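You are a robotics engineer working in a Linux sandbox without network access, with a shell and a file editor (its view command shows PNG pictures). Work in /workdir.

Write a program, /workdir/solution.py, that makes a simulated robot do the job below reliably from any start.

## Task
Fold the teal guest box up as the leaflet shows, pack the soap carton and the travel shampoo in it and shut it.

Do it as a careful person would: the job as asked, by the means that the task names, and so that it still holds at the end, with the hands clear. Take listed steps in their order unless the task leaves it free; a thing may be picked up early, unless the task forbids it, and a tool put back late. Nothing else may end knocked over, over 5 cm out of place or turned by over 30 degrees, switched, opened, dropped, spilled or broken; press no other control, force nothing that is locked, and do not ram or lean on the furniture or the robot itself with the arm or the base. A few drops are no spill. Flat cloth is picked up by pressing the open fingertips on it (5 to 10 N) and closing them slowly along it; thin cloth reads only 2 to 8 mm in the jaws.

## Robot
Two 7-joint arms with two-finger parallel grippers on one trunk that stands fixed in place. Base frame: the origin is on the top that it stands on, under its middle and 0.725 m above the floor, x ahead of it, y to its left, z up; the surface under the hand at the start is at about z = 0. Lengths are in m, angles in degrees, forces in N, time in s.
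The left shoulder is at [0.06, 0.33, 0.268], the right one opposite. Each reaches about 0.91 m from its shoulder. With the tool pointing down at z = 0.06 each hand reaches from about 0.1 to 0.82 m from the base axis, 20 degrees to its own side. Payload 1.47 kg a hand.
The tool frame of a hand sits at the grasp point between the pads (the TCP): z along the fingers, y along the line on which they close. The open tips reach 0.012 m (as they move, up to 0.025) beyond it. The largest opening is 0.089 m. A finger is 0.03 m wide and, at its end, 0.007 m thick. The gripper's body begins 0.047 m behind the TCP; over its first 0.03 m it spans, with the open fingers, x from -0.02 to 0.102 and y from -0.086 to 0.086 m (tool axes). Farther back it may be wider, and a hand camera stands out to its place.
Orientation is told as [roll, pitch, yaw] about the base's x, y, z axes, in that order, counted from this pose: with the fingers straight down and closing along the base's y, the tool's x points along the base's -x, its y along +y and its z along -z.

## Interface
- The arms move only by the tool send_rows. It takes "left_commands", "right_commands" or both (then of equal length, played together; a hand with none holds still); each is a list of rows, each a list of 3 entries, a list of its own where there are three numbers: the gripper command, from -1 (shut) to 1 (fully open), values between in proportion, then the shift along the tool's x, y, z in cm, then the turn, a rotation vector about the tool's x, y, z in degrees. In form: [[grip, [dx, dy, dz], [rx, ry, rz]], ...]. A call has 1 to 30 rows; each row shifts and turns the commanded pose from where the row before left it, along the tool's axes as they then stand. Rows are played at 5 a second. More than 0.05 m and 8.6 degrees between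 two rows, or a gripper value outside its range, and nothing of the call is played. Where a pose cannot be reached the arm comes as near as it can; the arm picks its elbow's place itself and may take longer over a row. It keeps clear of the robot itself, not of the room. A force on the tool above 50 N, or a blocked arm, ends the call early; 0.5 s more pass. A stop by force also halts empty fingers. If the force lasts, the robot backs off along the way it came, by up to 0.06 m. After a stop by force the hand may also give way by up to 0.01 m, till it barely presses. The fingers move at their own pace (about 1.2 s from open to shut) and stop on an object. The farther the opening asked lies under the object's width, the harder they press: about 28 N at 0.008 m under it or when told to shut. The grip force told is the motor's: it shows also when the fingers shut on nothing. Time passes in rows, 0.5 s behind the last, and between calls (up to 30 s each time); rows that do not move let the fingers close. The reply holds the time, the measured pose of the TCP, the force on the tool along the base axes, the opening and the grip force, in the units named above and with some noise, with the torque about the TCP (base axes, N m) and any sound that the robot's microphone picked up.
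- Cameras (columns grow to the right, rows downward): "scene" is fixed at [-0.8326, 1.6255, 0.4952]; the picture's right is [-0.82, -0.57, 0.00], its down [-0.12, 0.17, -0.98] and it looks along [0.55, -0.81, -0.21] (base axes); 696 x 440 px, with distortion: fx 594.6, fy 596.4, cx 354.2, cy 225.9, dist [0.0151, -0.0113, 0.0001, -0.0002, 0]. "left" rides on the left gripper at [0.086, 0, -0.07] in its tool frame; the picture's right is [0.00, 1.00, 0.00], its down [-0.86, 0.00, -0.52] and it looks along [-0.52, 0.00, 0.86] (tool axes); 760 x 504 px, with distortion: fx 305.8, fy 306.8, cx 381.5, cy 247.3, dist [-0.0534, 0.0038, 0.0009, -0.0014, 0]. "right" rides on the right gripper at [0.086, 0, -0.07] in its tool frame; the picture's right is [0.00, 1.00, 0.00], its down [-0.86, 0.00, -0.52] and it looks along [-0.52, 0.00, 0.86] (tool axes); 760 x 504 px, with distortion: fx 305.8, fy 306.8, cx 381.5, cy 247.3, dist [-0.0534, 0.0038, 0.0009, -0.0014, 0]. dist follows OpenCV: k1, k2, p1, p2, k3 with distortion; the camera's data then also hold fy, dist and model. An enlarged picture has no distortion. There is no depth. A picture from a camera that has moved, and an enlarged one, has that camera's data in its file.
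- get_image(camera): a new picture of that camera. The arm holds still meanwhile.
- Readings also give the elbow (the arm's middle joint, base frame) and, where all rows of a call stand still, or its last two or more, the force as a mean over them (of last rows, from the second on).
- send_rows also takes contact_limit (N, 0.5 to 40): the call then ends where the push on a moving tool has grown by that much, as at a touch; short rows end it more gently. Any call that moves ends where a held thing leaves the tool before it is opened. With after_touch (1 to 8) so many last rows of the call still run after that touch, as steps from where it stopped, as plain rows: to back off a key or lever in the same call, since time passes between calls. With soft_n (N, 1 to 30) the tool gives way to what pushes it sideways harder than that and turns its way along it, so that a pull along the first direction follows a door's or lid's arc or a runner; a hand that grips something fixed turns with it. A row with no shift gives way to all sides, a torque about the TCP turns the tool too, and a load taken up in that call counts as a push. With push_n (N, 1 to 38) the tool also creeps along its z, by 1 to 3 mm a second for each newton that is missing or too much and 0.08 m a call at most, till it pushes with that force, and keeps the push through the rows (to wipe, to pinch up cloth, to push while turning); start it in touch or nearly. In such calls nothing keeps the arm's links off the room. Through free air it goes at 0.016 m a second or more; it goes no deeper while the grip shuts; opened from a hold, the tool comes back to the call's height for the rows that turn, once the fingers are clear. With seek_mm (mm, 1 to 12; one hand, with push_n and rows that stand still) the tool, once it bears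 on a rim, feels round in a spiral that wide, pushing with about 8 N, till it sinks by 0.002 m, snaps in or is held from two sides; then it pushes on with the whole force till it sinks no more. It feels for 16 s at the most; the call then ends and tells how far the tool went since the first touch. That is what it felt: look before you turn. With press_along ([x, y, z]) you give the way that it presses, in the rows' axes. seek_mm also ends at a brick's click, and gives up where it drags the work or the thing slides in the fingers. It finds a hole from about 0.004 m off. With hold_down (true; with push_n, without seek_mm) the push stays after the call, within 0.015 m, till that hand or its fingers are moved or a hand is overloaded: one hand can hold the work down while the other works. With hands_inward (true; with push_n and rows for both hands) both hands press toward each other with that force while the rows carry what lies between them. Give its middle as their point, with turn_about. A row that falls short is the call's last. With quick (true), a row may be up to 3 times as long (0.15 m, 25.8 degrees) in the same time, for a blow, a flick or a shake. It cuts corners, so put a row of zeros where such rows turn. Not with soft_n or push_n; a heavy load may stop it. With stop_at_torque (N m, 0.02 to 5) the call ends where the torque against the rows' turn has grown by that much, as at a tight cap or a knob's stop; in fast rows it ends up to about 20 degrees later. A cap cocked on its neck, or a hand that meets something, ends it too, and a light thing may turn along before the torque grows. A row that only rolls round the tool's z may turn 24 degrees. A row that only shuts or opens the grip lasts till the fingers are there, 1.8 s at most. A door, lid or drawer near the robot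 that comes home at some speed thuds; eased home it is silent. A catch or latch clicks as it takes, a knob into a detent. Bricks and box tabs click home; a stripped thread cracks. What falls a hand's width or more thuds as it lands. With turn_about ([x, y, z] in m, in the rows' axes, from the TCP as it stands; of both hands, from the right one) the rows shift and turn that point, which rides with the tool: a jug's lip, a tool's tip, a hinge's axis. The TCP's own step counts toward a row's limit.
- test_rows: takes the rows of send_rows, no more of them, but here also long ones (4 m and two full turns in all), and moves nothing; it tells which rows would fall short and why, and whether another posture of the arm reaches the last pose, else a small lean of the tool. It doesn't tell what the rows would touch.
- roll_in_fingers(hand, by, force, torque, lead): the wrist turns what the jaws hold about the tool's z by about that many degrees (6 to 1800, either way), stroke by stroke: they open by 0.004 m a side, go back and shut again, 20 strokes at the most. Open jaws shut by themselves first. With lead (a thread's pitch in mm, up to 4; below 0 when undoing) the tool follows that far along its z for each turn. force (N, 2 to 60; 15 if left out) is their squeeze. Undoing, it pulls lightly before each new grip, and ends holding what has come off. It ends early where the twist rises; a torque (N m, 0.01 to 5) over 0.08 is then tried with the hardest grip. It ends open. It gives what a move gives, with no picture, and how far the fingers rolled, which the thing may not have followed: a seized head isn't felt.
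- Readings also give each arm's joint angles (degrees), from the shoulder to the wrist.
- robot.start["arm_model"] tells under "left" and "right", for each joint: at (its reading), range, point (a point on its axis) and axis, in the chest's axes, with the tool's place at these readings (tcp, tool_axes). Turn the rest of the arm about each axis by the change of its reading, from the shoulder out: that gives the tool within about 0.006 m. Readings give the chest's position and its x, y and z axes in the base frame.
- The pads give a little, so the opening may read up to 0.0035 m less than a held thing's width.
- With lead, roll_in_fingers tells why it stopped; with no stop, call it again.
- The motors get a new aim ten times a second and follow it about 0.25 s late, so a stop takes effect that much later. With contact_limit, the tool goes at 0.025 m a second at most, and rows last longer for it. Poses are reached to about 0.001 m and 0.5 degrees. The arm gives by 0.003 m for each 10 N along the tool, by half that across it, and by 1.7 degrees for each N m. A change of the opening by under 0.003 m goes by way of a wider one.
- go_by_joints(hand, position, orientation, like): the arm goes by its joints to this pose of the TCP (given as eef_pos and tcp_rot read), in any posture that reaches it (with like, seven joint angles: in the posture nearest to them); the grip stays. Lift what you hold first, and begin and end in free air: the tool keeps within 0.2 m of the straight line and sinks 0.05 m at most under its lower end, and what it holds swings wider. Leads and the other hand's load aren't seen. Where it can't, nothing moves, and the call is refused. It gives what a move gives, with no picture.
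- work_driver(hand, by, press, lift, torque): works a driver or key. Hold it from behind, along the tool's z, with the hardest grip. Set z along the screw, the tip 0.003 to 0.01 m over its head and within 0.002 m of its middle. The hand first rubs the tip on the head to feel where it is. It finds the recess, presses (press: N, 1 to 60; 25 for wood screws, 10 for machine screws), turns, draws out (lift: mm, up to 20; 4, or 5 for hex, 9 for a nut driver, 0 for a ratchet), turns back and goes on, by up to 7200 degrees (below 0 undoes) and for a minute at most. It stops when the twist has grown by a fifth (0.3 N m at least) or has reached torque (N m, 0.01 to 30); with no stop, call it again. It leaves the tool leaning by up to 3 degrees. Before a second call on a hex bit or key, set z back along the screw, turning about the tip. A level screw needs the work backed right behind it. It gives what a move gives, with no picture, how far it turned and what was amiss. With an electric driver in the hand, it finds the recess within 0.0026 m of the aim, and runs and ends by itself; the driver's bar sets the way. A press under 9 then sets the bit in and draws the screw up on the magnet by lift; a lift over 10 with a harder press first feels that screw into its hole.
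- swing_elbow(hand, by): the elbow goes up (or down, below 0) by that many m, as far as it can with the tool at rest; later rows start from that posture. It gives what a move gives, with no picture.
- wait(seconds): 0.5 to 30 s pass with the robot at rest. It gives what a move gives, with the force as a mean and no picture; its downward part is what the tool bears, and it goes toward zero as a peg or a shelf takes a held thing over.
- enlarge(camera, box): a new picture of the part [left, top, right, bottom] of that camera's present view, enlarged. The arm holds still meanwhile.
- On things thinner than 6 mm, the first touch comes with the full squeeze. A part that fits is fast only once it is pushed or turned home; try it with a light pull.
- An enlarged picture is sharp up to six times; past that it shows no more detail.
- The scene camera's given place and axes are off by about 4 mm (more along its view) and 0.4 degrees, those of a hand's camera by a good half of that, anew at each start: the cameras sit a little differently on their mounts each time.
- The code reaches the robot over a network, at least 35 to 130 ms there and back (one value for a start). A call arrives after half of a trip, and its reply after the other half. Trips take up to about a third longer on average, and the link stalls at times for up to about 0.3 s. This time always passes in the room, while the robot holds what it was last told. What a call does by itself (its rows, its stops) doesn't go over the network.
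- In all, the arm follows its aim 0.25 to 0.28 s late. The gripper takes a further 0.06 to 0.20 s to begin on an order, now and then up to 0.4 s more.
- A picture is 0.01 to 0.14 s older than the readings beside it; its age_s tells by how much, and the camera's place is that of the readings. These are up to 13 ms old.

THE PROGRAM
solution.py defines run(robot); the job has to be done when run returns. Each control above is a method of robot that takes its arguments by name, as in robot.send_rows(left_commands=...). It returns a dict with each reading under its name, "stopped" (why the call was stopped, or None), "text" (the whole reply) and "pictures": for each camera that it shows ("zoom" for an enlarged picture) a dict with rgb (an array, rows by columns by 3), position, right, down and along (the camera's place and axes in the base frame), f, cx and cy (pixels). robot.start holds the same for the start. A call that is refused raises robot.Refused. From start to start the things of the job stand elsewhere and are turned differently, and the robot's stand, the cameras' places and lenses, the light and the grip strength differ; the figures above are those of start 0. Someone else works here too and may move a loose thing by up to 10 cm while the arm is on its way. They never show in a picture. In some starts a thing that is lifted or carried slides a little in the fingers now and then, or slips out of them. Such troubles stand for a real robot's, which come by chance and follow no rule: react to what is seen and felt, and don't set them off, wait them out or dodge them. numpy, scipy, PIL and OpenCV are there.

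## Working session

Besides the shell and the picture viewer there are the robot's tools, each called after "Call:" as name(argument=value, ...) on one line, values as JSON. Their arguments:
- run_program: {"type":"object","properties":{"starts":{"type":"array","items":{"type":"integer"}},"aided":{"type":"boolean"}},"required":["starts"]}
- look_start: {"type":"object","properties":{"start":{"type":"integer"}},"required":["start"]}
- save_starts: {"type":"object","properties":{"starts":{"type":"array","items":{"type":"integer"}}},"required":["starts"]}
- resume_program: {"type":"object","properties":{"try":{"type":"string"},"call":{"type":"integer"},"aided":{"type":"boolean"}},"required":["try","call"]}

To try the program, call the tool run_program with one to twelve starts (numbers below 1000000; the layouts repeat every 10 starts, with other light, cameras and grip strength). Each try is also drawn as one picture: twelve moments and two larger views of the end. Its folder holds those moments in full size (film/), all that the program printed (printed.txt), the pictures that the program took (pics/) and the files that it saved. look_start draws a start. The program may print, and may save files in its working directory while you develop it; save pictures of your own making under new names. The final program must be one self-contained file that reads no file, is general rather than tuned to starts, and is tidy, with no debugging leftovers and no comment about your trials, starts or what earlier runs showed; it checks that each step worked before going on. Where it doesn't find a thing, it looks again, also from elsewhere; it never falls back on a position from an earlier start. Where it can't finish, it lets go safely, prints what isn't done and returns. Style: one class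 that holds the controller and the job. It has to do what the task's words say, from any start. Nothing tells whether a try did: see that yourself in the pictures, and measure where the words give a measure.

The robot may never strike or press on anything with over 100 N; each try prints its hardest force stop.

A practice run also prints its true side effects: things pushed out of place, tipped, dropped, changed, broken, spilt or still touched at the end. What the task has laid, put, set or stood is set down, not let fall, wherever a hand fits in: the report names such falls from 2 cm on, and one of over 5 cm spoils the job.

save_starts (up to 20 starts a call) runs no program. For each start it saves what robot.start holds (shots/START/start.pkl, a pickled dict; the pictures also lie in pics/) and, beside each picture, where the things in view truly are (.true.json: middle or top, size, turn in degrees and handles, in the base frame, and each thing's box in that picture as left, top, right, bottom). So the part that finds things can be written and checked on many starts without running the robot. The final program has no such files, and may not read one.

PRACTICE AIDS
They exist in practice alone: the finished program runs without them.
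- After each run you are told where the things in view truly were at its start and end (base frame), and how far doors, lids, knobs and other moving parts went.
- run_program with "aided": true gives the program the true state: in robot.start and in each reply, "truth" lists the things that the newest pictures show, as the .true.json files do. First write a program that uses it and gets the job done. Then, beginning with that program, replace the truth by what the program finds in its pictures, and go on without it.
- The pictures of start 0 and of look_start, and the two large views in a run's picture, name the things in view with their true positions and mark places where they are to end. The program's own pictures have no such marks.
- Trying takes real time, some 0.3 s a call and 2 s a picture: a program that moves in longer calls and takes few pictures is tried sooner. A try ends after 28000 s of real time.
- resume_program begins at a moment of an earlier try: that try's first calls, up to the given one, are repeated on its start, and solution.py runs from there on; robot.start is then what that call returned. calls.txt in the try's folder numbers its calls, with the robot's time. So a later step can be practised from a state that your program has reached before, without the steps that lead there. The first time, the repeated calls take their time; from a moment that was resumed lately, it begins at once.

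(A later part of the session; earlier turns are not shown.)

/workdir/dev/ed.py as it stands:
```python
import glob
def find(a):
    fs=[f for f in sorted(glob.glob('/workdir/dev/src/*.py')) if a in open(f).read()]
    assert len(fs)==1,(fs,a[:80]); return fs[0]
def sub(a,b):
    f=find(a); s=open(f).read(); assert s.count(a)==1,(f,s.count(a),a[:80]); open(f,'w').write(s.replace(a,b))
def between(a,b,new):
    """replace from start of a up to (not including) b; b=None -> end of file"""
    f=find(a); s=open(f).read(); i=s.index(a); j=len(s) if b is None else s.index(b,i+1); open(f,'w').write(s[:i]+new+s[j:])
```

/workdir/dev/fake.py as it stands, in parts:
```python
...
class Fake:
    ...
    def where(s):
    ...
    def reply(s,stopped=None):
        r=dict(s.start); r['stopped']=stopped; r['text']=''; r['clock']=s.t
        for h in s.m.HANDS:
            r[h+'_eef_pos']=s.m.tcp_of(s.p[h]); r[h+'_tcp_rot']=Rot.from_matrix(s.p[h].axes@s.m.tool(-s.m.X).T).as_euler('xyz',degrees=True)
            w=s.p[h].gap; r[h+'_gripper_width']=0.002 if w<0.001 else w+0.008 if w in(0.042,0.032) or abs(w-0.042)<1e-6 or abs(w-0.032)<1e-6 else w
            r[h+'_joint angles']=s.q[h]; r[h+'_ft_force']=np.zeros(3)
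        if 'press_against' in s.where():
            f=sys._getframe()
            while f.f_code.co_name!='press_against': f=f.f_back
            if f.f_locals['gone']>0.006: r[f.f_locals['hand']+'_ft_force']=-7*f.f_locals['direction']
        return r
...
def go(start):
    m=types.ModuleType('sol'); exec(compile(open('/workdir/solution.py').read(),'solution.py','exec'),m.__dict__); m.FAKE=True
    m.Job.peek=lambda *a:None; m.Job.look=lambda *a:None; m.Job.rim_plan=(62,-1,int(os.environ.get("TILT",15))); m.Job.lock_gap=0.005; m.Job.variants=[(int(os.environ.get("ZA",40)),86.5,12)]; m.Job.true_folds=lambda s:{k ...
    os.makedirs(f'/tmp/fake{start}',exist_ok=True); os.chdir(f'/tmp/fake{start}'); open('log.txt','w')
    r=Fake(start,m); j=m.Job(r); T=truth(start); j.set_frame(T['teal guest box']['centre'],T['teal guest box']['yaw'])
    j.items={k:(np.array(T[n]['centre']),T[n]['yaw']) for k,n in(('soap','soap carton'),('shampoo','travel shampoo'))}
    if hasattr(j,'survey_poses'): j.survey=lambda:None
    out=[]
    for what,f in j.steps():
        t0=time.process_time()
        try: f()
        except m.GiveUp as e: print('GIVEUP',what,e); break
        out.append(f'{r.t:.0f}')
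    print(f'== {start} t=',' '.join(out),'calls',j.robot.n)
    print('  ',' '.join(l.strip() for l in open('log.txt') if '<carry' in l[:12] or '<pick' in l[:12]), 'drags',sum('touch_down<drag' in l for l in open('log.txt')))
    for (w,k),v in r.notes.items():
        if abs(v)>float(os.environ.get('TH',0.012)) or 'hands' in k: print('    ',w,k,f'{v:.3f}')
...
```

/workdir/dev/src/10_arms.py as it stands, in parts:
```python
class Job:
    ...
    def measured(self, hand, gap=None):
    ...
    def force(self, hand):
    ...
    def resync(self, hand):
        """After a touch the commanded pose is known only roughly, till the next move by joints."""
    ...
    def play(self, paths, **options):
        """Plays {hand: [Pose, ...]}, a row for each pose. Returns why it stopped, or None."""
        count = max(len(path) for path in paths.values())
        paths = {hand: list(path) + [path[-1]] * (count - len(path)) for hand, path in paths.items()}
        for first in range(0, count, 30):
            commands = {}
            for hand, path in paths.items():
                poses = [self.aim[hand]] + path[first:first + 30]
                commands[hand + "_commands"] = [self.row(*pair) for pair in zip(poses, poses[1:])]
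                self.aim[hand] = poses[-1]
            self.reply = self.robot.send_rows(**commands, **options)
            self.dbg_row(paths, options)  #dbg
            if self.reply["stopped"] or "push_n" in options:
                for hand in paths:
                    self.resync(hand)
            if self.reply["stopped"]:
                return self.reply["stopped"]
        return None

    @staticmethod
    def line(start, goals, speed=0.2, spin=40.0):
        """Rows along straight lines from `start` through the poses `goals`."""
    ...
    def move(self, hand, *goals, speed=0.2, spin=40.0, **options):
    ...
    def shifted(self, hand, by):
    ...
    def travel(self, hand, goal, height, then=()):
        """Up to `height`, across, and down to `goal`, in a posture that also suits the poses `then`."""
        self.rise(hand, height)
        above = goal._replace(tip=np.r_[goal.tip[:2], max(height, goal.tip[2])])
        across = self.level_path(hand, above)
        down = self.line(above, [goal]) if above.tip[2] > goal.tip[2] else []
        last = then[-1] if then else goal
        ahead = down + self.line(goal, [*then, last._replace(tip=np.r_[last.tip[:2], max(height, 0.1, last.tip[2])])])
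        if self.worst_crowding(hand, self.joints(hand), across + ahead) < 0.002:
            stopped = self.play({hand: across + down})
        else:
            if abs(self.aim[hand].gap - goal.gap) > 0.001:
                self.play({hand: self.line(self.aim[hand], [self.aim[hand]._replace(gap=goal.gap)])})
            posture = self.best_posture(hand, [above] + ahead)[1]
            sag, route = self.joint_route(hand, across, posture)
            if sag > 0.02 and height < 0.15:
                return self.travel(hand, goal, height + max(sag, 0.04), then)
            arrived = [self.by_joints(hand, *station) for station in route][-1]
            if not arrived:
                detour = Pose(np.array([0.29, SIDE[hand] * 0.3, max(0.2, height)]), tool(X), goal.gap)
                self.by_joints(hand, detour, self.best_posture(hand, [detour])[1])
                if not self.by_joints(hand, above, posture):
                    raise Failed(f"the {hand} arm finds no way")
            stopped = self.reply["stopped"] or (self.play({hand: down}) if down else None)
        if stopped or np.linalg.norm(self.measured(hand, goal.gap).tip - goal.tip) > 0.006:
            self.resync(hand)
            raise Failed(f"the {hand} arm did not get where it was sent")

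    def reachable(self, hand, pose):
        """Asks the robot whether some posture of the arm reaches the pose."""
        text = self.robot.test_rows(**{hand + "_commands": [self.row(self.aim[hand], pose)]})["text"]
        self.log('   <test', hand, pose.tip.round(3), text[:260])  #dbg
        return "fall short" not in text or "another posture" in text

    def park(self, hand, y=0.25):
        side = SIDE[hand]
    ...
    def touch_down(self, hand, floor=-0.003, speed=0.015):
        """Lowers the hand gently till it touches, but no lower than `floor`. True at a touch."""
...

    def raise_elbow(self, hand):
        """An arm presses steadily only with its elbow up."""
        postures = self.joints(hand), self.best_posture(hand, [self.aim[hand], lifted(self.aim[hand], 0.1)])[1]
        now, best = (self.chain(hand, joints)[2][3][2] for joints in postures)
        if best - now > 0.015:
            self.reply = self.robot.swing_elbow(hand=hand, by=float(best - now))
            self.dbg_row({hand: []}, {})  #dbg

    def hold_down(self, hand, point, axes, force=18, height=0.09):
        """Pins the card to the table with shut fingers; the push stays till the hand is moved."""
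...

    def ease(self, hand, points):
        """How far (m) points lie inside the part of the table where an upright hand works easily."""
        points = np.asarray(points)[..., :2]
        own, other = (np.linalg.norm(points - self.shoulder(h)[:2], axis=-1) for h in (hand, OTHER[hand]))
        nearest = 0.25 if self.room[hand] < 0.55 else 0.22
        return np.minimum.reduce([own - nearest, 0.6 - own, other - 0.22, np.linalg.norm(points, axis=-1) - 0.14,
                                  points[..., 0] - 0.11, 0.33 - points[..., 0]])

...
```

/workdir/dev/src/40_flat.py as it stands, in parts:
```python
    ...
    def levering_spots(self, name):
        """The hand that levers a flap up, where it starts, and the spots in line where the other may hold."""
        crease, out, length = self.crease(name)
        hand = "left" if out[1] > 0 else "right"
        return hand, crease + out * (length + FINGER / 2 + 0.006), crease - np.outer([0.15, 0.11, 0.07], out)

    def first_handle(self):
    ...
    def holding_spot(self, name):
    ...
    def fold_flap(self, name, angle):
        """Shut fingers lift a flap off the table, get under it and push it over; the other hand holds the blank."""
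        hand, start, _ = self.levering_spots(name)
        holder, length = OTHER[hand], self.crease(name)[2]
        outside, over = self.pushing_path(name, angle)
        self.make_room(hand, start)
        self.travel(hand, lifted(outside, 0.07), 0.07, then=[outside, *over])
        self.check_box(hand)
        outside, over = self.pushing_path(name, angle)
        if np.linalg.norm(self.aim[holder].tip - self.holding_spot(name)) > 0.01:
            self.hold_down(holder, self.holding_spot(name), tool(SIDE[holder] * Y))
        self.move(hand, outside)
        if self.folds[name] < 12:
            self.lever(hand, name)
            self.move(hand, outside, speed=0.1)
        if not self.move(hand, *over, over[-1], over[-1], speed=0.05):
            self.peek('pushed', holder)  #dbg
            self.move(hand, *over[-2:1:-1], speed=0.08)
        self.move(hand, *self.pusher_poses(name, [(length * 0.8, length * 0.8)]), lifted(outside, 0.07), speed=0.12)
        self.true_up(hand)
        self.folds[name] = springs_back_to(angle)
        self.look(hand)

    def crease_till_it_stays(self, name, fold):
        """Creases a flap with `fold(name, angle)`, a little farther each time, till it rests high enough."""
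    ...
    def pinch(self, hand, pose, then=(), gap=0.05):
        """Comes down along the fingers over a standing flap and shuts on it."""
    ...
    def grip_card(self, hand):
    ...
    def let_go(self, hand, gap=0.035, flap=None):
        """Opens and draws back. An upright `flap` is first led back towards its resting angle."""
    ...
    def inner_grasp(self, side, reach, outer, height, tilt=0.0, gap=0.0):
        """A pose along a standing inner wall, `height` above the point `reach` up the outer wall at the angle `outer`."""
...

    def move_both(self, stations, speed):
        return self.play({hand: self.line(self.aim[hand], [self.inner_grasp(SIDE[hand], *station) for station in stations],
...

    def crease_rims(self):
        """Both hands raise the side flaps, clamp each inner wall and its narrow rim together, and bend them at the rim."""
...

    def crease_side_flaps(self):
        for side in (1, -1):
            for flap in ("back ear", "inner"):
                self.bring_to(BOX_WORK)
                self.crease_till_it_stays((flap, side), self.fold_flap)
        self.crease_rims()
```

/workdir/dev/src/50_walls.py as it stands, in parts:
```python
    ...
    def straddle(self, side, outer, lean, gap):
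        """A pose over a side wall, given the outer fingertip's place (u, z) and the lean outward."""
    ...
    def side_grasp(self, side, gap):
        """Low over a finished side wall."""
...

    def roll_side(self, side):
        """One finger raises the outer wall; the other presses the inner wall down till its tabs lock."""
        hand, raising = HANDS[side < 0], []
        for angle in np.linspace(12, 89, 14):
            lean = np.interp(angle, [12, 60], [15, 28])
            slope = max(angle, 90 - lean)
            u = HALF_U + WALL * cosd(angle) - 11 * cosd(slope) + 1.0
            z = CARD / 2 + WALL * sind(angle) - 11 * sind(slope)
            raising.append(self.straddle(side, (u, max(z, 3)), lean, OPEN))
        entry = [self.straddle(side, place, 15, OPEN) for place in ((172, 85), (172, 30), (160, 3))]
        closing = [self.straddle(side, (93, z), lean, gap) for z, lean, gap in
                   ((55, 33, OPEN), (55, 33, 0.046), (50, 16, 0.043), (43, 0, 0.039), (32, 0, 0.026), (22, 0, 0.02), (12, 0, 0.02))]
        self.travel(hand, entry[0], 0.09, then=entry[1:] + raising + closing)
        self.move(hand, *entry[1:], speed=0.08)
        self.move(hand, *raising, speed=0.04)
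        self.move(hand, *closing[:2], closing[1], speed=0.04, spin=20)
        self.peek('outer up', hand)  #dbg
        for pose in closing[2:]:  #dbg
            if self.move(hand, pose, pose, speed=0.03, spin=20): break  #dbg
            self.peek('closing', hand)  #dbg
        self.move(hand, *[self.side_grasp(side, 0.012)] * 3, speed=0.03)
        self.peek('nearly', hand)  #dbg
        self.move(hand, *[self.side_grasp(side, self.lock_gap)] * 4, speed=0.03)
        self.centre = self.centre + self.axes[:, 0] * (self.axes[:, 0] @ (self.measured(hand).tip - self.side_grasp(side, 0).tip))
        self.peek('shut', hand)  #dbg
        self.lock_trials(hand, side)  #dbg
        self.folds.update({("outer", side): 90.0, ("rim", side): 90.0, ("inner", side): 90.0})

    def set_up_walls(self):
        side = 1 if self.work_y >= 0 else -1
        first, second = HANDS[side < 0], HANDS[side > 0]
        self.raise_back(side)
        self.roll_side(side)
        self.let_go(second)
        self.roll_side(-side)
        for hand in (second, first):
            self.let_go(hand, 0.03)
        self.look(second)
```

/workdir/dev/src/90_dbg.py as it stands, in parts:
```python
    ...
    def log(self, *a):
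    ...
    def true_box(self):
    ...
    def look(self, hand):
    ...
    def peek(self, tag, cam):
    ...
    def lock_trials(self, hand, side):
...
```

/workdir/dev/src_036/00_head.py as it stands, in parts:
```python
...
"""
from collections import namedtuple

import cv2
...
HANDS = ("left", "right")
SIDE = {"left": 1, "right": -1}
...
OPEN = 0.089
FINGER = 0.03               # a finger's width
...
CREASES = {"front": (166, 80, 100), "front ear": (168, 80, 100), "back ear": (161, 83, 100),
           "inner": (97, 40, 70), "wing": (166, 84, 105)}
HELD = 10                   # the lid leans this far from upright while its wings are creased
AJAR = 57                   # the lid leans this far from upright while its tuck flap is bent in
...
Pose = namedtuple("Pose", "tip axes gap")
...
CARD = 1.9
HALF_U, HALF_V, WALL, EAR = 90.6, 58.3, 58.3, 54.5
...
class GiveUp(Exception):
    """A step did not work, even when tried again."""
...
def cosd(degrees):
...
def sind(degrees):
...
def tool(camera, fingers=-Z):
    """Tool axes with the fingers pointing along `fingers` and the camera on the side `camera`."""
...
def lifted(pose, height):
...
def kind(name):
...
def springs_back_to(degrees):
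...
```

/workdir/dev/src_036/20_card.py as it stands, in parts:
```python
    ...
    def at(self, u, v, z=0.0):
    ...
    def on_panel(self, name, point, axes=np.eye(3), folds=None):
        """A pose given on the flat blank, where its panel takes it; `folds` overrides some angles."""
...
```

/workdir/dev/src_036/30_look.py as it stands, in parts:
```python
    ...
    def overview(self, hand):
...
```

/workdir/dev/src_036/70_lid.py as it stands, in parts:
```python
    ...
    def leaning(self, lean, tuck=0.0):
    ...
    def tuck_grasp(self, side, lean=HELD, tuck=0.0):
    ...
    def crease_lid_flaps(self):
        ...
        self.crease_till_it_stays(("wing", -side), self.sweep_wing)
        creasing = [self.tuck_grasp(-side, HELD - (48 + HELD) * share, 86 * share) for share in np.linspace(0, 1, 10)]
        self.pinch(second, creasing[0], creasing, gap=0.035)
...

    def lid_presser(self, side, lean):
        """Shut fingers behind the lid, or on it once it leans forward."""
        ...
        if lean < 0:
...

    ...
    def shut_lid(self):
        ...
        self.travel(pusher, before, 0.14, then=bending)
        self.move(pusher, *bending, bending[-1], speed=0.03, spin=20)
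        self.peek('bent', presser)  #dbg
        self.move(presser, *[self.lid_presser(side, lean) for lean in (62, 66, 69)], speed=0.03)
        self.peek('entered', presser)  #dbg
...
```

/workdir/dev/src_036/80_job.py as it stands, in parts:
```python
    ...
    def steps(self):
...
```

```bash
cd /workdir; grep -h "limit" runs/037_start*/log.txt | cut -c1-230 | head -40; grep -c raise_elbow runs/037_start*/log.txt; cat runs/037_start12/printed.txt | head; ls runs/037_start12
```

```text
[203 317s] touch_down<lever<fold_flap r p=[ 0.291 -0.202 -0.   ] b=[-231.7    0.6   -0.3] e=[-0.6 -0.2  1.7]/0 F=[-0.2, -1.6, 1.6] w=0.0 j=[ -3 -13  38 170  22  22 104] row 3 (right hand): the force on the tool passed its limit at
[296 463s] roll_side<set_up_walls l p=[0.294 0.119 0.049] b=[78.1 -3.7 49.1] e=[ 3.7 -4.9 27.1]/3 F=[0.2, 0.5, 3.1] w=21.7 j=[ 20 -14  25 160   6  33  39] row 2 (left hand): the force on the tool passed its limit at 66 N 
[297 465s] roll_side<set_up_walls l p=[0.295 0.121 0.049] b=[79.7 -5.2 49.1] e=[ 5.2 -8.6 37.1]/3 F=[-0.5, 0.8, 1.9] w=26.8 j=[ 20 -15  25 161   7  32  38] row 5 (left hand): the force on the tool passed its limit at 59 N 
[299 467s] roll_side<set_up_walls l p=[0.296 0.124 0.05 ] b=[82.6 -6.2 49.5] e=[ 6.2 -5.7 37.5]/3 F=[-0.4, 5.3, 5.7] w=7.2 j=[ 20 -15  24 161   8  31  37] row 5 (left hand): the force on the tool passed its limit at 64 N 
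[123 211s] press_against<lever<fold_flap l p=[0.209 0.189 0.   ] b=[161.   80.    0.4] e=[ 2.  -0.5  0.2]/0 F=[0.2, 0.9, -0.2] w=0.0 j=[ 18 -21  29 175  29  32 109] row 3 (right hand): the force on the tool passed its limit at 54 
[237 374s] roll_side<set_up_walls l p=[0.295 0.084 0.046] b=[76.7 -4.6 46.3] e=[ 4.7 -6.2 24.3]/3 F=[1.0, 1.5, -0.7] w=21.7 j=[  1 -12  49 155  11  32  41] row 3 (left hand): the force on the tool passed its limit at 64 N 
[238 376s] roll_side<set_up_walls l p=[0.295 0.087 0.046] b=[79.4 -4.4 45.5] e=[ 4.5 -8.7 33.5]/2 F=[-0.2, 5.0, 6.4] w=17.1 j=[  2 -12  48 156  12  32  39] row 6 (left hand): the force on the tool passed its limit at 61 N 
[240 377s] roll_side<set_up_walls l p=[0.296 0.088 0.046] b=[80.6 -5.  46.2] e=[ 5.2 -7.6 34.2]/3 F=[-5.7, 5.9, 17.5] w=15.9 j=[  1 -12  48 156  12  32  40] row 4 (left hand): the force on the tool passed its limit at 66 N 
[122 207s] press_against<lever<fold_flap l p=[0.208 0.184 0.   ] b=[160.   81.8   0.3] e=[ 0.2  0.7 -0.1]/0 F=[-1.1, 0.3, 0.8] w=0.0 j=[ 20 -22  30 176  31  31 110] row 3 (right hand): the force on the tool passed its limit at 53 
[29 52s] hold_down<fold_flap<once r p=[ 0.151 -0.053  0.002] b=[-20.6  12.9   1.9] e=[-1.1 -0.8  0.3]/0 F=[-2.1, 0.1, -0.6] w=0.0 j=[  8 -15  72 163  35  26 137] row 3 (right hand): the force on the tool passed its limit at 50 N 
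[240 381s] roll_side<set_up_walls l p=[0.293 0.082 0.046] b=[77.8 -3.2 46.2] e=[ 3.2 -5.2 24.2]/3 F=[-0.3, 0.3, 1.1] w=38.7 j=[ 23  -9  26 156   2  32  47] row 3 (left hand): the force on the tool passed its limit at 62 N 
[241 383s] roll_side<set_up_walls l p=[0.294 0.085 0.047] b=[81.  -3.9 46.6] e=[ 3.9 -7.3 34.6]/3 F=[-2.5, 5.9, 8.7] w=13.8 j=[ 23  -9  26 156   3  31  46] row 6 (left hand): the force on the tool passed its limit at 67 N 
[243 384s] roll_side<set_up_walls l p=[0.295 0.085 0.047] b=[81.  -4.7 47.1] e=[ 4.7 -7.3 35.1]/3 F=[-2.0, 6.1, 8.5] w=10.0 j=[ 23 -10  25 156   4  31  44] row 5 (left hand): the force on the tool passed its limit at 67 N 
[236 373s] roll_side<set_up_walls l p=[0.292 0.086 0.044] b=[76.6 -2.  43.9] e=[ 2.1 -6.4 21.9]/2 F=[-0.4, 0.1, -0.3] w=29.9 j=[-11 -15  62 155  21  34  33] row 3 (left hand): the force on the tool passed its limit at 66 N 
[237 374s] roll_side<set_up_walls l p=[0.293 0.089 0.045] b=[79.8 -3.8 44.6] e=[ 3.9 -8.4 32.6]/3 F=[-0.9, 5.9, 7.7] w=19.9 j=[-11 -16  62 156  21  34  32] row 4 (left hand): the force on the tool passed its limit at 69 N 
[239 376s] roll_side<set_up_walls l p=[0.294 0.089 0.045] b=[79.7 -4.4 45.5] e=[ 4.6 -8.5 33.5]/3 F=[0.5, 3.9, 1.1] w=19.4 j=[-11 -16  62 156  21  34  32] row 4 (left hand): the force on the tool passed its limit at 65 N 
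[313 467s] roll_side<set_up_walls l p=[0.301 0.102 0.049] b=[77.3 -3.7 49.2] e=[ 3.5 -5.8 27.2]/3 F=[-0.5, 1.6, 2.6] w=26.2 j=[ 22 -11  24 158   4  31  40] row 2 (left hand): the force on the tool passed its limit at 56 N 
[314 469s] roll_side<set_up_walls l p=[0.304 0.104 0.045] b=[79.4 -6.  44.8] e=[ 5.7 -9.  32.8]/3 F=[-1.8, 1.6, 8.0] w=16.0 j=[ 22 -11  24 159   4  29  39] row 6 (left hand): the force on the tool passed its limit at 50 N 
[316 471s] roll_side<set_up_walls l p=[0.305 0.106 0.045] b=[81.7 -6.9 44.5] e=[ 6.7 -6.8 32.5]/3 F=[-1.9, 3.6, 7.3] w=8.0 j=[ 22 -11  23 159   5  29  38] row 5 (left hand): the force on the tool passed its limit at 64 N 
[29 50s] hold_down<fold_flap<once r p=[ 0.152 -0.052  0.002] b=[-19.9  12.    1.8] e=[-0.3  0.1 -0.1]/0 F=[-0.6, -0.2, 1.0] w=0.0 j=[ 14 -12  64 164  27  24 143] row 3 (right hand): the force on the tool passed its limit at 50 N 
[30 51s] hold_down<fold_flap<once r p=[ 0.152 -0.051  0.002] b=[-18.7  11.6   1.8] e=[0.2 1.3 0. ]/0 F=[-0.6, -0.9, 2.5] w=0.0 j=[ 14 -11  64 164  26  24 143] row 4 (right hand): the force on the tool passed its limit at 50 N 
[31 52s] hold_down<fold_flap<once r p=[ 0.152 -0.05   0.002] b=[-17.8  11.2   1.5] e=[ 0.4  0.9 -0.3]/0 F=[-0.1, -0.8, 2.2] w=0.0 j=[ 13 -11  65 163  26  24 144] row 4 (right hand): the force on the tool passed its limit at 50 N 
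[58 92s] hold_down<fold_flap<once r p=[ 0.136 -0.049  0.002] b=[-18.9  11.1   1.9] e=[0.5 1.2 0.2]/0 F=[-0.2, 0.1, 2.6] w=0.0 j=[ 14 -14  68 164  31  24 143] row 3 (right hand): the force on the tool passed its limit at 50 N 
[30 52s] hold_down<fold_flap<once r p=[ 0.151 -0.05   0.002] b=[-18.2  11.8   1.8] e=[-0.4  1.8  0. ]/0 F=[-1.7, -0.2, 2.6] w=0.0 j=[ 16 -10  61 164  24  23 145] row 3 (right hand): the force on the tool passed its limit at 50 N 
[31 53s] hold_down<fold_flap<once r p=[ 0.151 -0.05   0.002] b=[-17.6  11.8   1.8] e=[-0.   0.6  0. ]/0 F=[-1.2, -0.5, 3.3] w=0.0 j=[ 16 -10  62 163  23  24 146] row 3 (right hand): the force on the tool passed its limit at 50 N 
[243 381s] roll_side<set_up_walls l p=[0.291 0.08  0.047] b=[77.6 -2.1 47.2] e=[ 2.1 -5.4 25.2]/2 F=[1.4, 0.3, -0.3] w=26.0 j=[ 14  -9  35 154   6  33  44] row 3 (left hand): the force on the tool passed its limit at 63 N 
[244 383s] roll_side<set_up_walls l p=[0.293 0.083 0.048] b=[80.6 -3.8 47.6] e=[ 3.8 -7.7 35.6]/2 F=[-2.2, 4.9, 4.5] w=13.6 j=[ 14 -10  35 155   7  32  42] row 5 (left hand): the force on the tool passed its limit at 57 N 
[246 385s] roll_side<set_up_walls l p=[0.294 0.086 0.049] b=[83.9 -4.7 48.7] e=[ 4.7 -4.4 36.7]/2 F=[-0.8, 3.8, 5.3] w=6.9 j=[ 14 -10  34 156   7  32  41] row 5 (left hand): the force on the tool passed its limit at 58 N 
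[196 308s] press_against<lever<fold_flap r p=[ 0.207 -0.17   0.   ] b=[-147.9   83.3    0.4] e=[-1.3 -2.4  0.3]/0 F=[0.5, -0.5, 0.4] w=0.0 j=[ 28 -20  23 175  25  28 117] row 3 (left hand): the force on the tool passed its limit a
[294 475s] roll_side<set_up_walls r p=[ 0.288 -0.11   0.046] b=[-78.8  -1.9  46.4] e=[ 2.   4.2 24.4]/2 F=[-1.7, -3.0, 6.2] w=20.8 j=[ 17 -14  30 159   9  33  39] row 3 (right hand): the force on the tool passed its limit at 60 N 
[295 476s] roll_side<set_up_walls r p=[ 0.29  -0.109  0.046] b=[-78.4  -3.9  46.5] e=[ 4.1  9.8 34.5]/2 F=[0.2, -0.2, 1.5] w=19.7 j=[ 17 -14  30 160   9  32  39] row 5 (right hand): the force on the tool passed its limit at 56 N 
[297 478s] roll_side<set_up_walls r p=[ 0.291 -0.114  0.048] b=[-82.7  -5.2  47.8] e=[ 5.3  5.5 35.8]/3 F=[0.2, -3.6, 3.9] w=8.6 j=[ 17 -15  30 160   9  32  39] row 5 (right hand): the force on the tool passed its limit at 67 N 
[254 406s] roll_side<set_up_walls l p=[0.295 0.09  0.041] b=[80.6 -5.6 41. ] e=[ 5.6 -2.4 29. ]/3 F=[-1.8, 4.4, 6.8] w=19.7 j=[ 24  -9  23 157   2  30  45] row 2 (left hand): the force on the tool passed its limit at 57 N 
[255 408s] roll_side<set_up_walls l p=[0.296 0.091 0.042] b=[82.4 -7.2 41.5] e=[ 7.2 -5.8 29.5]/3 F=[-1.3, 6.6, 6.6] w=10.4 j=[ 24  -9  23 158   3  29  45] row 6 (left hand): the force on the tool passed its limit at 66 N 
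[257 409s] roll_side<set_up_walls l p=[0.297 0.092 0.041] b=[82.6 -7.7 41. ] e=[ 7.7 -5.6 29. ]/3 F=[-1.7, 3.0, 4.9] w=7.7 j=[ 24  -9  23 158   4  28  43] row 6 (left hand): the force on the tool passed its limit at 63 N 
[312 481s] roll_side<set_up_walls l p=[0.292 0.135 0.042] b=[117.5  -4.6  42.4] e=[ 4.6  0.5 27.9]/2 F=[-4.1, -1.6, 11.7] w=84.4 j=[ 30 -15  10 168  42  20  -1] row 6 (left hand): the force on the tool passed its limit at 50 N 
runs/037_start1/log.txt:0
runs/037_start12/log.txt:0
runs/037_start17/log.txt:1
runs/037_start2/log.txt:0
runs/037_start27/log.txt:0
runs/037_start37/log.txt:0
runs/037_start4/log.txt:0
runs/037_start47/log.txt:0
runs/037_start57/log.txt:0
runs/037_start6/log.txt:0
runs/037_start7/log.txt:1
runs/037_start9/log.txt:0
[123 211s] press_against<lever<fold_flap l p=[0.20 9] row 3 (right hand): the force on the tool passed its limit at 54 N 
LOCK 1
LOCK -1
calls.txt
film
film.png
log.txt
looks
pics
printed.txt
solution.py
```

```bash
cd /workdir/dev; cp -r src src_037; python3 - <<'EOF'
from ed import *
sub('''from collections import namedtuple
''','''import re
from collections import namedtuple
''')
sub('''            if self.reply["stopped"] or "push_n" in options:
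                for hand in paths:
                    self.resync(hand)
            if self.reply["stopped"]:
                return self.reply["stopped"]
        return None
''','''            stopped = self.reply["stopped"]
            if stopped and "left the tool" in stopped:
                row = first + int(re.search(r"row (\\d+)", stopped)[1]) - 1
                self.aim.update({hand: self.measured(hand, path[row].gap) for hand, path in paths.items()})
                return self.play({hand: self.line(self.aim[hand], [path[row]], 0.05) + path[row + 1:]
                                  for hand, path in paths.items()}, **options)
            if stopped:
                for hand in paths:
                    self.resync(hand)
                return stopped
        return None
''')
between('    def raise_elbow','    def ease','''    def hold_down(self, hand, point, axes, force=16):
        """Pins the card to the table with shut fingers."""
        self.travel(hand, Pose(point + Z * 0.008, axes, 0.0), 0.09)
        self.touch_down(hand)
        for _ in range(3):
            missing = force - self.force(hand)[2]
            if missing < 3:
                break
            self.move(hand, self.shifted(hand, -Z * missing * 0.0003), speed=0.006)

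''')
sub('''        return hand, crease + out * (length + FINGER / 2 + 0.006), crease - np.outer([0.15, 0.11, 0.07], out)
''','''        behind = [0.205] if kind(name) == "inner" else [0.15, 0.11, 0.07]
        return hand, crease + out * (length + FINGER / 2 + 0.006), crease - np.outer(behind, out)
''')
sub('''            self.hold_down(holder, self.holding_spot(name), tool(SIDE[holder] * Y))
''','''            self.hold_down(holder, self.holding_spot(name), tool(X if kind(name) == "inner" else SIDE[holder] * Y))
''')
between('    def move_both','    def crease_side_flaps','''    def crease_rim(self, side):
        """Raises a side flap, clamps its inner wall and the narrow rim together, and bends them down at the rim."""
        hand = HANDS[side < 0]
        top, deep, tilt = self.rim_plan  #dbg
        raised = np.degrees(np.arccos(62.7 * cosd(top) / WALL))
        taking = [(72, 0, 14, 0, OPEN), (63, 0, 14, 0, 0.04), (63, 0, 14)]
        raising = [(62.7, outer, 14) for outer in np.linspace(5, top, 12)]
        clamping = [(62.7, top, 14, 0, 0.011)] * 2 + [(WALL, raised, deep, 0, 0.011)] * 2 + [(WALL, raised, deep)] * 4
        bending = [(WALL, raised + (5 - raised) * share, deep + (1.5 - deep) * share, tilt * share)
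                   for share in np.linspace(0, 1, 13)]
        leaving = [(WALL, 14, 1.5, tilt / 2), (WALL, 24, 1.5)] + [(WALL, 24, 1.5, 0, 0.05)] * 2 + [(WALL, 24, 80, 0, 0.05)]
        taking, raising, clamping, bending, leaving = ([self.inner_grasp(side, *station) for station in stations]
                                                       for stations in (taking, raising, clamping, bending, leaving))
        self.travel(hand, taking[0], 0.09, then=raising + bending)
        self.move(hand, *taking[1:], speed=0.05)
        self.grip_card(hand)
        self.move(hand, *raising, speed=0.04)
        self.peek('raised', hand)  #dbg
        self.move(hand, *clamping, speed=0.03)
        self.peek('clamped', hand)  #dbg
        self.move(hand, *bending[1:7], speed=0.03, spin=20); self.peek('half', hand); bending = bending[6:]  #dbg
        self.move(hand, *bending[1:], bending[-1], speed=0.03, spin=20)
        self.peek('bent', hand)  #dbg
        self.move(hand, *leaving, speed=0.06)
        self.folds.update({("outer", side): 25.0, ("rim", side): 48.0, ("inner", side): 17.0})
        self.look(hand)

''')
sub('''                self.crease_till_it_stays((flap, side), self.fold_flap)
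        self.crease_rims()
''','''                self.crease_till_it_stays((flap, side), self.fold_flap)
            self.crease_rim(side)
''')
between('    def roll_side','    def set_up_walls','''    def roll_side(self, side):
        """One finger raises the outer wall; the other presses the inner wall down till its tabs lock."""
        hand, raising = HANDS[side < 0], []
        lean = self.roll_lean  #dbg
        for angle in np.linspace(self.folds["outer", side] - 4, 89, 14):
            slope, below = max(angle, 90 - lean), np.interp(angle, [25, 60], [7, 10])
            u = HALF_U + WALL * cosd(angle) - below * cosd(slope) + 1.2
            z = WALL * sind(angle) - below * sind(slope)
            raising.append(self.straddle(side, (u, max(z, 8)), lean, OPEN))
        beside = raising[0]._replace(tip=raising[0].tip + side * self.axes[:, 0] * 0.016)
        closing = [self.straddle(side, (92.5, z), tilt, gap) for z, tilt, gap in (
            (49, lean, 0.048), (49, lean, 0.048), (49, 22, 0.044), (43, 0, 0.039), (32, 0, 0.026), (22, 0, 0.02), (12, 0, 0.02))]
        self.travel(hand, beside, beside.tip[2] + 0.08, then=raising + closing)
        self.peek('beside', hand)  #dbg
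        self.move(hand, *raising[:5], speed=0.04); self.peek('rising', hand); raising = raising[5:]  #dbg
        self.move(hand, *raising, speed=0.04)
        self.move(hand, *closing[:2], speed=0.04, spin=20)
        self.peek('outer up', hand)  #dbg
        for pose in closing[2:]:  #dbg
            if self.move(hand, pose, pose, speed=0.03, spin=20, contact_limit=15): raise GiveUp('jam')  #dbg
            self.peek('closing', hand)  #dbg
        self.move(hand, *[self.side_grasp(side, 0.012)] * 3, speed=0.03)
        self.peek('nearly', hand)  #dbg
        self.move(hand, *[self.side_grasp(side, self.lock_gap)] * 4, speed=0.03)
        self.centre = self.centre + self.axes[:, 0] * (self.axes[:, 0] @ (self.measured(hand).tip - self.side_grasp(side, 0).tip))
        self.peek('shut', hand)  #dbg
        self.lock_trials(hand, side)  #dbg
        self.folds.update({("outer", side): 90.0, ("rim", side): 90.0, ("inner", side): 90.0})

    def press_rims(self):
        """Presses the tabs home in their slots."""
        above = {hand: Pose(self.at(SIDE[hand] * 88, 0, 68), tool(SIDE[hand] * self.axes[:, 0]), 0.06) for hand in HANDS}
        for hand in HANDS:
            self.travel(hand, lifted(above[hand], 0.015), 0.08)
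        for z in self.press_depths:  #dbg
            self.play({hand: self.line(self.aim[hand], [above[hand], lifted(above[hand], z / 1000 - 0.068)], 0.015) + [lifted(above[hand], z / 1000 - 0.068)] * 2 for hand in HANDS}); self.peek('pressed', 'left'); above = dict(above)  #dbg
        self.play({hand: self.line(self.aim[hand], [lifted(above[hand], 0.03)]) for hand in HANDS})

''')
sub('''        self.look(second)

    # ------------------------------------------------------------------ soap''','''XX''') if 0 else None
sub('''            self.let_go(hand, 0.03)
        self.look(second)
''','''            self.let_go(hand, 0.03)
        self.look(second)
        self.press_rims()
        self.look(second)
''')
between('        creasing = [self.tuck_grasp(-side, HELD - (48','    def lid_presser','''        top = self.tuck_top  #dbg
        creasing = [self.tuck_grasp(-side, -5 - 43 * share, top * share) for share in np.linspace(0, 1, 12)]
        self.pinch(second, self.tuck_grasp(-side), creasing, gap=0.035)
        self.let_go(first)
        self.crease_till_it_stays(("wing", side), self.sweep_wing)
        self.move(second, creasing[0], speed=0.06, spin=20)
        self.folds.update(self.leaning(-5))
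        front = self.on_panel("front", [side * 50, -103, CARD / 2])
        self.pinch(first, Pose(front.tip, tool(side * self.axes[:, 0]), 0.0), gap=0.03)
        self.move(second, *creasing[1:], creasing[-1], creasing[-1], speed=0.06, spin=20)
        self.peek('tuck', second); self.peek('tuck', first)  #dbg
        rest = springs_back_to(top)
        self.move(second, self.tuck_grasp(-side, -30, 75), self.tuck_grasp(-side, -12, rest), speed=0.06, spin=20)
        self.let_go(second, 0.05)
        self.let_go(first, 0.03)
        self.folds.update(self.leaning(-17, rest))
        self.overview(first)

''')
sub('''        self.move(pusher, *bending, bending[-1], speed=0.03, spin=20)
''','''        self.move(pusher, *bending[:6], speed=0.03, spin=20); self.peek('bending', presser); bending = bending[6:]  #dbg
        self.move(pusher, *bending, bending[-1], speed=0.03, spin=20)
''')
sub('''        self.peek('bent', presser)  #dbg
''','''        self.peek('bent', presser); self.peek('bent', 'scene')  #dbg
''')
EOF
cat > e.py <<'EOF'
import os, re, sys, traceback
def run(robot):
    global AJAR
    m = re.search(r'start(\d+)', os.getcwd()); start = int(m[1]) if m else 0
    CREASES['front'] = (166, 76, 100)
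    CREASES['front ear'] = (168, 70, 100); CREASES['wing'] = (166, 75, 100); CREASES['back ear'] = (161, 78, 100)
    j = Job(robot); j.true_box()
    *j.rim_plan, j.roll_lean, g, j.tuck_top, AJAR = {
        7: (80, -4, 15, 47, 6, 100, 57), 17: (72, -4, 15, 47, 5, 86, 57), 27: (86, -2, 15, 42, 6.5, 100, 62), 37: (80, -7, 15, 52, 4, 100, 57),
        2: (80, -4, 18, 47, 5, 86, 62), 12: (84, -6, 15, 42, 6, 100, 53), 22: (76, -2, 15, 47, 6, 105, 57)}.get(start, (82, -4, 15, 47, 5.5, 100, 57))
    j.lock_gap = g / 1000; j.press_depths = (58, 55.5, 53)
    CREASES['inner'] = (97, 30, 80)
    try:
        for what, f in j.steps():
            f(); j.log('   <%d> DONE' % j.robot.n, what); last = what
    except Exception as e:
        j.log(traceback.format_exc()); print('FAILED', what, j.robot.n, repr(e))
EOF
sed -i 's/m.Job.rim_plan=(62,-1,int(os.environ.get("TILT",15)));/m.Job.rim_plan=(82,-4,int(os.environ.get("TILT",15))); m.Job.roll_lean=int(os.environ.get("LEAN",47)); m.Job.tuck_top=100; m.Job.press_depths=(55,);/' fake.py
python3 - <<'EOF'
import re
s=open('/workdir/dev/fake.py').read()
s=s.replace("        if 'press_against' in s.where():","        if s.where().startswith('hold_down'):\n            for h in s.m.HANDS: r[h+'_ft_force']=np.array([0,0,16.])\n        if 'press_against' in s.where():")
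open('/workdir/dev/fake.py','w').write(s)
EOF
cd /workdir; python3 dev/build.py dev/e.py; (TH=0.008 python3 dev/fake.py 7 1 & TH=0.008 python3 dev/fake.py 2 6; wait)
```

```text
1332 lines
LOCK 1
LOCK -1
== 7 t= 19 38 80 145 319 420 485 558 602 calls 305
   <pick soap right 1 30 <carry left 0.0088 4 <pick soap right 1 0 <pick shampoo left 1 -15 <pick shampoo left 1 0 drags 0
     sweep_front_ear<crease_front_ears hands -dist -0.013
     pinch<crease_lid_flaps hands -dist -0.016
     set_gap<grip_card<pinch hands -dist -0.016
     set_gap<let_go<crease_lid_flaps hands -dist -0.016
LOCK 1
LOCK -1
== 1 t= 22 44 95 162 338 442 488 563 601 calls 313
   <pick soap left -1 0 <carry left 0.0085 5 <pick soap left 1 0 <pick shampoo left 1 0 drags 1
     travel<survey r crowd0 0.009
     travel<hold_down<fold_flap hands -dist -0.016
     fold_flap<raise_a_handle<crease_front_wall hands -dist -0.007
     sweep_front_ear<crease_front_ears hands -dist -0.013
     travel<pinch<raise_back r crowd1 0.011
     crease_lid_flaps r crowd0 0.011
LOCK 1
LOCK -1
== 2 t= 21 41 89 163 340 444 512 585 623 calls 327
   <pick soap right 1 -15 <carry left 0.0085 5 <pick soap right 1 0 <pick shampoo left 1 30 <pick shampoo left 1 0 drags 0
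     travel<pick<clear_place r crowd0 0.013
     travel<hold_down<fold_flap r crowd0 0.026
     travel<hold_down<fold_flap r crowd1 0.012
     fold_flap<raise_a_handle<crease_front_wall l crowd8 0.017
     fold_flap<raise_a_handle<crease_front_wall hands -dist -0.007
     sweep_front_ear<crease_front_ears hands -dist -0.013
     travel<pinch<raise_back r crowd1 0.011
     travel<set_down<pack_one r crowd0 0.009
     crease_lid_flaps r crowd0 0.010
LOCK -1
LOCK 1
== 6 t= 27 45 87 162 338 442 509 582 620 calls 330
   <pick soap left 1 30 <carry left 0.007600000000000001 8 <pick soap left 1 0 <pick shampoo right 1 -15 <pick shampoo right 1 0 drags 0
     fold_flap<raise_a_handle<crease_front_wall hands -dist -0.015
     sweep_front_ear<crease_front_ears hands -dist -0.013
     travel<pinch<raise_back l crowd1 0.010
     travel<set_down<pack_one l crowd0 0.009
     crease_lid_flaps l crowd0 0.010
```

```bash
cd /workdir/dev; python3 - <<'EOF'
from ed import *
sub("contact_limit=15): raise GiveUp('jam')","contact_limit=25): break")
EOF
cd /workdir; python3 dev/build.py dev/e.py
```

```text
1332 lines
```

Call:
run_program(starts=[7,17,27,37,2,12,22,1,11,4,6,9], aided=true)

```text
start 7: the program ran to its end; ended at 268 s after 179 calls; force stops 0; side effects: guestbox is still touched; picture: runs/038_start7/film.png
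truly, at the start (base frame, m): teal guest box middle [0.161, -0.031, 0.001], turned 97.0 degrees; soap carton middle [0.205, -0.251, 0.014], turned 101.0 degrees; teal guest box inside top [0.157, -0.031, 0.002], turned 97.0 degrees; travel shampoo middle [0.242, 0.413, 0.011], turned 156.0 degrees; teal guest box left front ear middle [0.26, -0.134, 0.001], turned to -0.0 degrees (shut 90.0, open 0.0); teal guest box right front ear middle [0.233, 0.093, 0.001], turned to -0.0 degrees (shut 90.0, open 0.0); teal guest box front wall middle [0.248, -0.021, 0.001], turned to 0.0 degrees (shut 90.0, open 0.0); teal guest box left wall top middle [0.178, -0.181, 0.001], turned to -0.0 degrees (shut 90.0, open 0.0); teal guest box left outer wall middle [0.175, -0.15, 0.001], turned to 0.0 degrees (shut 90.0, open 0.0); teal guest box left inner wall middle [0.182, -0.212, 0.001], turned to -0.0 degrees (shut 90.0, open 0.0); teal guest box right inner wall middle [0.14, 0.15, 0.001], turned to -0.0 degrees (shut 90.0, open 0.0); teal guest box right wall top middle [0.144, 0.119, 0.001], turned to -0.0 degrees (shut 90.0, open 0.0); teal guest box right outer wall middle [0.147, 0.088, 0.001], turned to -0.0 degrees (shut 90.0, open 0.0); teal guest box left back ear middle [0.089, -0.154, 0.001], turned to -0.0 degrees (shut 90.0, open 0.0)
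truly, at the end (base frame, m): teal guest box middle [0.077, -0.032, 0.001], turned 95.0 degrees; soap carton middle [0.289, -0.362, 0.012], turned 90.0 degrees; teal guest box inside top [0.073, -0.032, 0.002], turned 95.0 degrees; travel shampoo middle [0.242, 0.413, 0.011], turned 156.0 degrees; teal guest box front wall middle [0.164, -0.024, 0.001], turned to 0.4 degrees (shut 90.0, open 0.0); teal guest box back wall middle [-0.01, -0.04, 0.001], turned to -0.0 degrees (shut 90.0, open 0.0); teal guest box left outer wall middle [0.088, -0.152, 0.001], turned to 0.0 degrees (shut 90.0, open 0.0); teal guest box left front ear middle [0.173, -0.138, 0.001], turned to 0.0 degrees (shut 90.0, open 0.0); teal guest box left wall top middle [0.091, -0.183, 0.001], turned to -0.0 degrees (shut 90.0, open 0.0); teal guest box left back ear middle [0.002, -0.154, 0.001], turned to 0.0 degrees (shut 90.0, open 0.0); teal guest box right outer wall middle [0.066, 0.087, 0.001], turned to 0.0 degrees (shut 90.0, open 0.0); teal guest box right front ear middle [0.152, 0.09, 0.001], turned to -0.0 degrees (shut 90.0, open 0.0); teal guest box left inner wall middle [0.094, -0.213, 0.001], turned to -0.0 degrees (shut 90.0, open 0.0); teal guest box right back ear middle [-0.019, 0.074, 0.001], turned to 0.0 degrees (shut 90.0, open 0.0); teal guest box right wall top middle [0.063, 0.119, 0.001], turned to -0.0 degrees (shut 90.0, open 0.0); teal guest box lid middle [-0.096, -0.048, 0.001], turned to 0.0 degrees (shut 90.0, open 0.0)
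truly, parts that move: teal guest box left front ear turns from 90 (shut) to 0 (open) degrees: -0 at the start, -0 to -0 on the way, 0 at the end; teal guest box right front ear turns from 90 (shut) to 0 (open) degrees: -0 at the start, -0 to -0 on the way, -0 at the end; teal guest box front wall turns from 90 (shut) to 0 (open) degrees: 0 at the start, 0 to 1.5 on the way, 0.4 at the end; teal guest box left wall top turns from 90 (shut) to 0 (open) degrees: -0 at the start, -0 to -0 on the way, -0 at the end; teal guest box left outer wall turns from 90 (shut) to 0 (open) degrees: 0 at the start, 0 to 0 on the way, 0 at the end; teal guest box left inner wall turns from 90 (shut) to 0 (open) degrees: -0 at the start, -0 to -0 on the way, -0 at the end; teal guest box right inner wall turns from 90 (shut) to 0 (open) degrees: -0 at the start, -0 to -0 on the way, -0 at the end; teal guest box right wall top turns from 90 (shut) to 0 (open) degrees: -0 at the start, -0 to -0 on the way, -0 at the end
FAILED crease the front wall 179 GiveUp('the front flap does not stay up')

start 17: the program ran to its end; ended at 253 s after 168 calls; force stops 0; side effects: guestbox is still touched; picture: runs/038_start17/film.png
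truly, at the start (base frame, m): teal guest box middle [0.161, -0.031, 0.001], turned 97.0 degrees; soap carton middle [0.205, -0.251, 0.014], turned 101.0 degrees; teal guest box inside top [0.157, -0.031, 0.002], turned 97.0 degrees; travel shampoo middle [0.242, 0.413, 0.011], turned 156.0 degrees; teal guest box left front ear middle [0.26, -0.134, 0.001], turned to -0.0 degrees (shut 90.0, open 0.0); teal guest box front wall middle [0.248, -0.021, 0.001], turned to 0.0 degrees (shut 90.0, open 0.0); teal guest box left outer wall middle [0.175, -0.15, 0.001], turned to 0.0 degrees (shut 90.0, open 0.0); teal guest box left wall top middle [0.178, -0.181, 0.001], turned to -0.0 degrees (shut 90.0, open 0.0); teal guest box left inner wall middle [0.182, -0.212, 0.001], turned to -0.0 degrees (shut 90.0, open 0.0); teal guest box right front ear middle [0.233, 0.093, 0.001], turned to -0.0 degrees (shut 90.0, open 0.0); teal guest box right inner wall middle [0.14, 0.15, 0.001], turned to -0.0 degrees (shut 90.0, open 0.0); teal guest box left back ear middle [0.089, -0.154, 0.001], turned to -0.0 degrees (shut 90.0, open 0.0); teal guest box right wall top middle [0.144, 0.119, 0.001], turned to -0.0 degrees (shut 90.0, open 0.0); teal guest box right outer wall middle [0.147, 0.088, 0.001], turned to -0.0 degrees (shut 90.0, open 0.0); teal guest box back wall middle [0.074, -0.041, 0.001], turned to -0.0 degrees (shut 90.0, open 0.0)
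truly, at the end (base frame, m): teal guest box middle [0.08, -0.032, 0.001], turned 95.0 degrees; soap carton middle [0.289, -0.364, 0.012], turned 91.0 degrees; teal guest box inside top [0.076, -0.032, 0.002], turned 95.0 degrees; travel shampoo middle [0.242, 0.413, 0.011], turned 156.0 degrees; teal guest box front wall middle [0.167, -0.023, 0.002], turned to 0.9 degrees (shut 90.0, open 0.0); teal guest box left outer wall middle [0.091, -0.151, 0.001], turned to 0.0 degrees (shut 90.0, open 0.0); teal guest box back wall middle [-0.007, -0.04, 0.001], turned to -0.0 degrees (shut 90.0, open 0.0); teal guest box left front ear middle [0.176, -0.137, 0.001], turned to -0.0 degrees (shut 90.0, open 0.0); teal guest box left wall top middle [0.094, -0.182, 0.001], turned to -0.0 degrees (shut 90.0, open 0.0); teal guest box left back ear middle [0.005, -0.153, 0.001], turned to 0.0 degrees (shut 90.0, open 0.0); teal guest box right outer wall middle [0.069, 0.088, 0.001], turned to 0.0 degrees (shut 90.0, open 0.0); teal guest box right front ear middle [0.155, 0.09, 0.001], turned to -0.0 degrees (shut 90.0, open 0.0); teal guest box left inner wall middle [0.097, -0.213, 0.001], turned to -0.0 degrees (shut 90.0, open 0.0); teal guest box right back ear middle [-0.016, 0.074, 0.001], turned to 0.0 degrees (shut 90.0, open 0.0); teal guest box right wall top middle [0.066, 0.119, 0.001], turned to -0.0 degrees (shut 90.0, open 0.0); teal guest box lid middle [-0.093, -0.048, 0.001], turned to 0.1 degrees (shut 90.0, open 0.0)
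truly, parts that move: teal guest box left front ear turns from 90 (shut) to 0 (open) degrees: -0 at the start, -0 to -0 on the way, -0 at the end; teal guest box front wall turns from 90 (shut) to 0 (open) degrees: 0 at the start, 0 to 1.2 on the way, 0.9 at the end; teal guest box left outer wall turns from 90 (shut) to 0 (open) degrees: 0 at the start, 0 to 0 on the way, 0 at the end; teal guest box left wall top turns from 90 (shut) to 0 (open) degrees: -0 at the start, -0 to -0 on the way, -0 at the end; teal guest box left inner wall turns from 90 (shut) to 0 (open) degrees: -0 at the start, -0 to -0 on the way, -0 at the end; teal guest box right front ear turns from 90 (shut) to 0 (open) degrees: -0 at the start, -0 to -0 on the way, -0 at the end; teal guest box right inner wall turns from 90 (shut) to 0 (open) degrees: -0 at the start, -0 to -0 on the way, -0 at the end; teal guest box left back ear turns from 90 (shut) to 0 (open) degrees: -0 at the start, -0 to -0 on the way, 0 at the end
FAILED crease the front wall 168 GiveUp('the front flap does not stay up')

start 27: the program ran to its end; ended at 254 s after 167 calls; force stops 1, the hardest at 50 N; side effects: guestbox is still touched; picture: runs/038_start27/film.png
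truly, at the start (base frame, m): teal guest box middle [0.161, -0.031, 0.001], turned 97.0 degrees; soap carton middle [0.205, -0.251, 0.014], turned 101.0 degrees; teal guest box inside top [0.157, -0.031, 0.002], turned 97.0 degrees; travel shampoo middle [0.242, 0.413, 0.011], turned 156.0 degrees; teal guest box left front ear middle [0.26, -0.134, 0.001], turned to -0.0 degrees (shut 90.0, open 0.0); teal guest box right front ear middle [0.233, 0.093, 0.001], turned to -0.0 degrees (shut 90.0, open 0.0); teal guest box front wall middle [0.248, -0.021, 0.001], turned to 0.0 degrees (shut 90.0, open 0.0); teal guest box left wall top middle [0.178, -0.181, 0.001], turned to -0.0 degrees (shut 90.0, open 0.0); teal guest box left outer wall middle [0.175, -0.15, 0.001], turned to 0.0 degrees (shut 90.0, open 0.0); teal guest box left inner wall middle [0.182, -0.212, 0.001], turned to -0.0 degrees (shut 90.0, open 0.0); teal guest box right wall top middle [0.144, 0.119, 0.001], turned to -0.0 degrees (shut 90.0, open 0.0); teal guest box right outer wall middle [0.147, 0.088, 0.001], turned to -0.0 degrees (shut 90.0, open 0.0); teal guest box right inner wall middle [0.14, 0.15, 0.001], turned to -0.0 degrees (shut 90.0, open 0.0); teal guest box left back ear middle [0.089, -0.154, 0.001], turned to -0.0 degrees (shut 90.0, open 0.0); teal guest box right back ear middle [0.063, 0.073, 0.001], turned to -0.0 degrees (shut 90.0, open 0.0)
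truly, at the end (base frame, m): teal guest box middle [0.081, -0.033, 0.001], turned 95.0 degrees; soap carton middle [0.289, -0.364, 0.012], turned 90.0 degrees; teal guest box inside top [0.077, -0.034, 0.002], turned 95.0 degrees; travel shampoo middle [0.242, 0.413, 0.011], turned 156.0 degrees; teal guest box front wall middle [0.167, -0.026, 0.001], turned to 0.0 degrees (shut 90.0, open 0.0); teal guest box back wall middle [-0.007, -0.041, 0.001], turned to -0.0 degrees (shut 90.0, open 0.0); teal guest box left outer wall middle [0.09, -0.153, 0.001], turned to 0.0 degrees (shut 90.0, open 0.0); teal guest box left front ear middle [0.176, -0.14, 0.001], turned to 0.0 degrees (shut 90.0, open 0.0); teal guest box left wall top middle [0.093, -0.184, 0.001], turned to -0.0 degrees (shut 90.0, open 0.0); teal guest box left back ear middle [0.004, -0.154, 0.001], turned to 0.0 degrees (shut 90.0, open 0.0); teal guest box right outer wall middle [0.071, 0.086, 0.001], turned to 0.0 degrees (shut 90.0, open 0.0); teal guest box right front ear middle [0.157, 0.087, 0.001], turned to 0.0 degrees (shut 90.0, open 0.0); teal guest box left inner wall middle [0.095, -0.215, 0.001], turned to -0.0 degrees (shut 90.0, open 0.0); teal guest box right back ear middle [-0.014, 0.073, 0.001], turned to 0.0 degrees (shut 90.0, open 0.0); teal guest box right wall top middle [0.068, 0.117, 0.001], turned to -0.0 degrees (shut 90.0, open 0.0); teal guest box lid middle [-0.093, -0.048, 0.001], turned to 0.1 degrees (shut 90.0, open 0.0)
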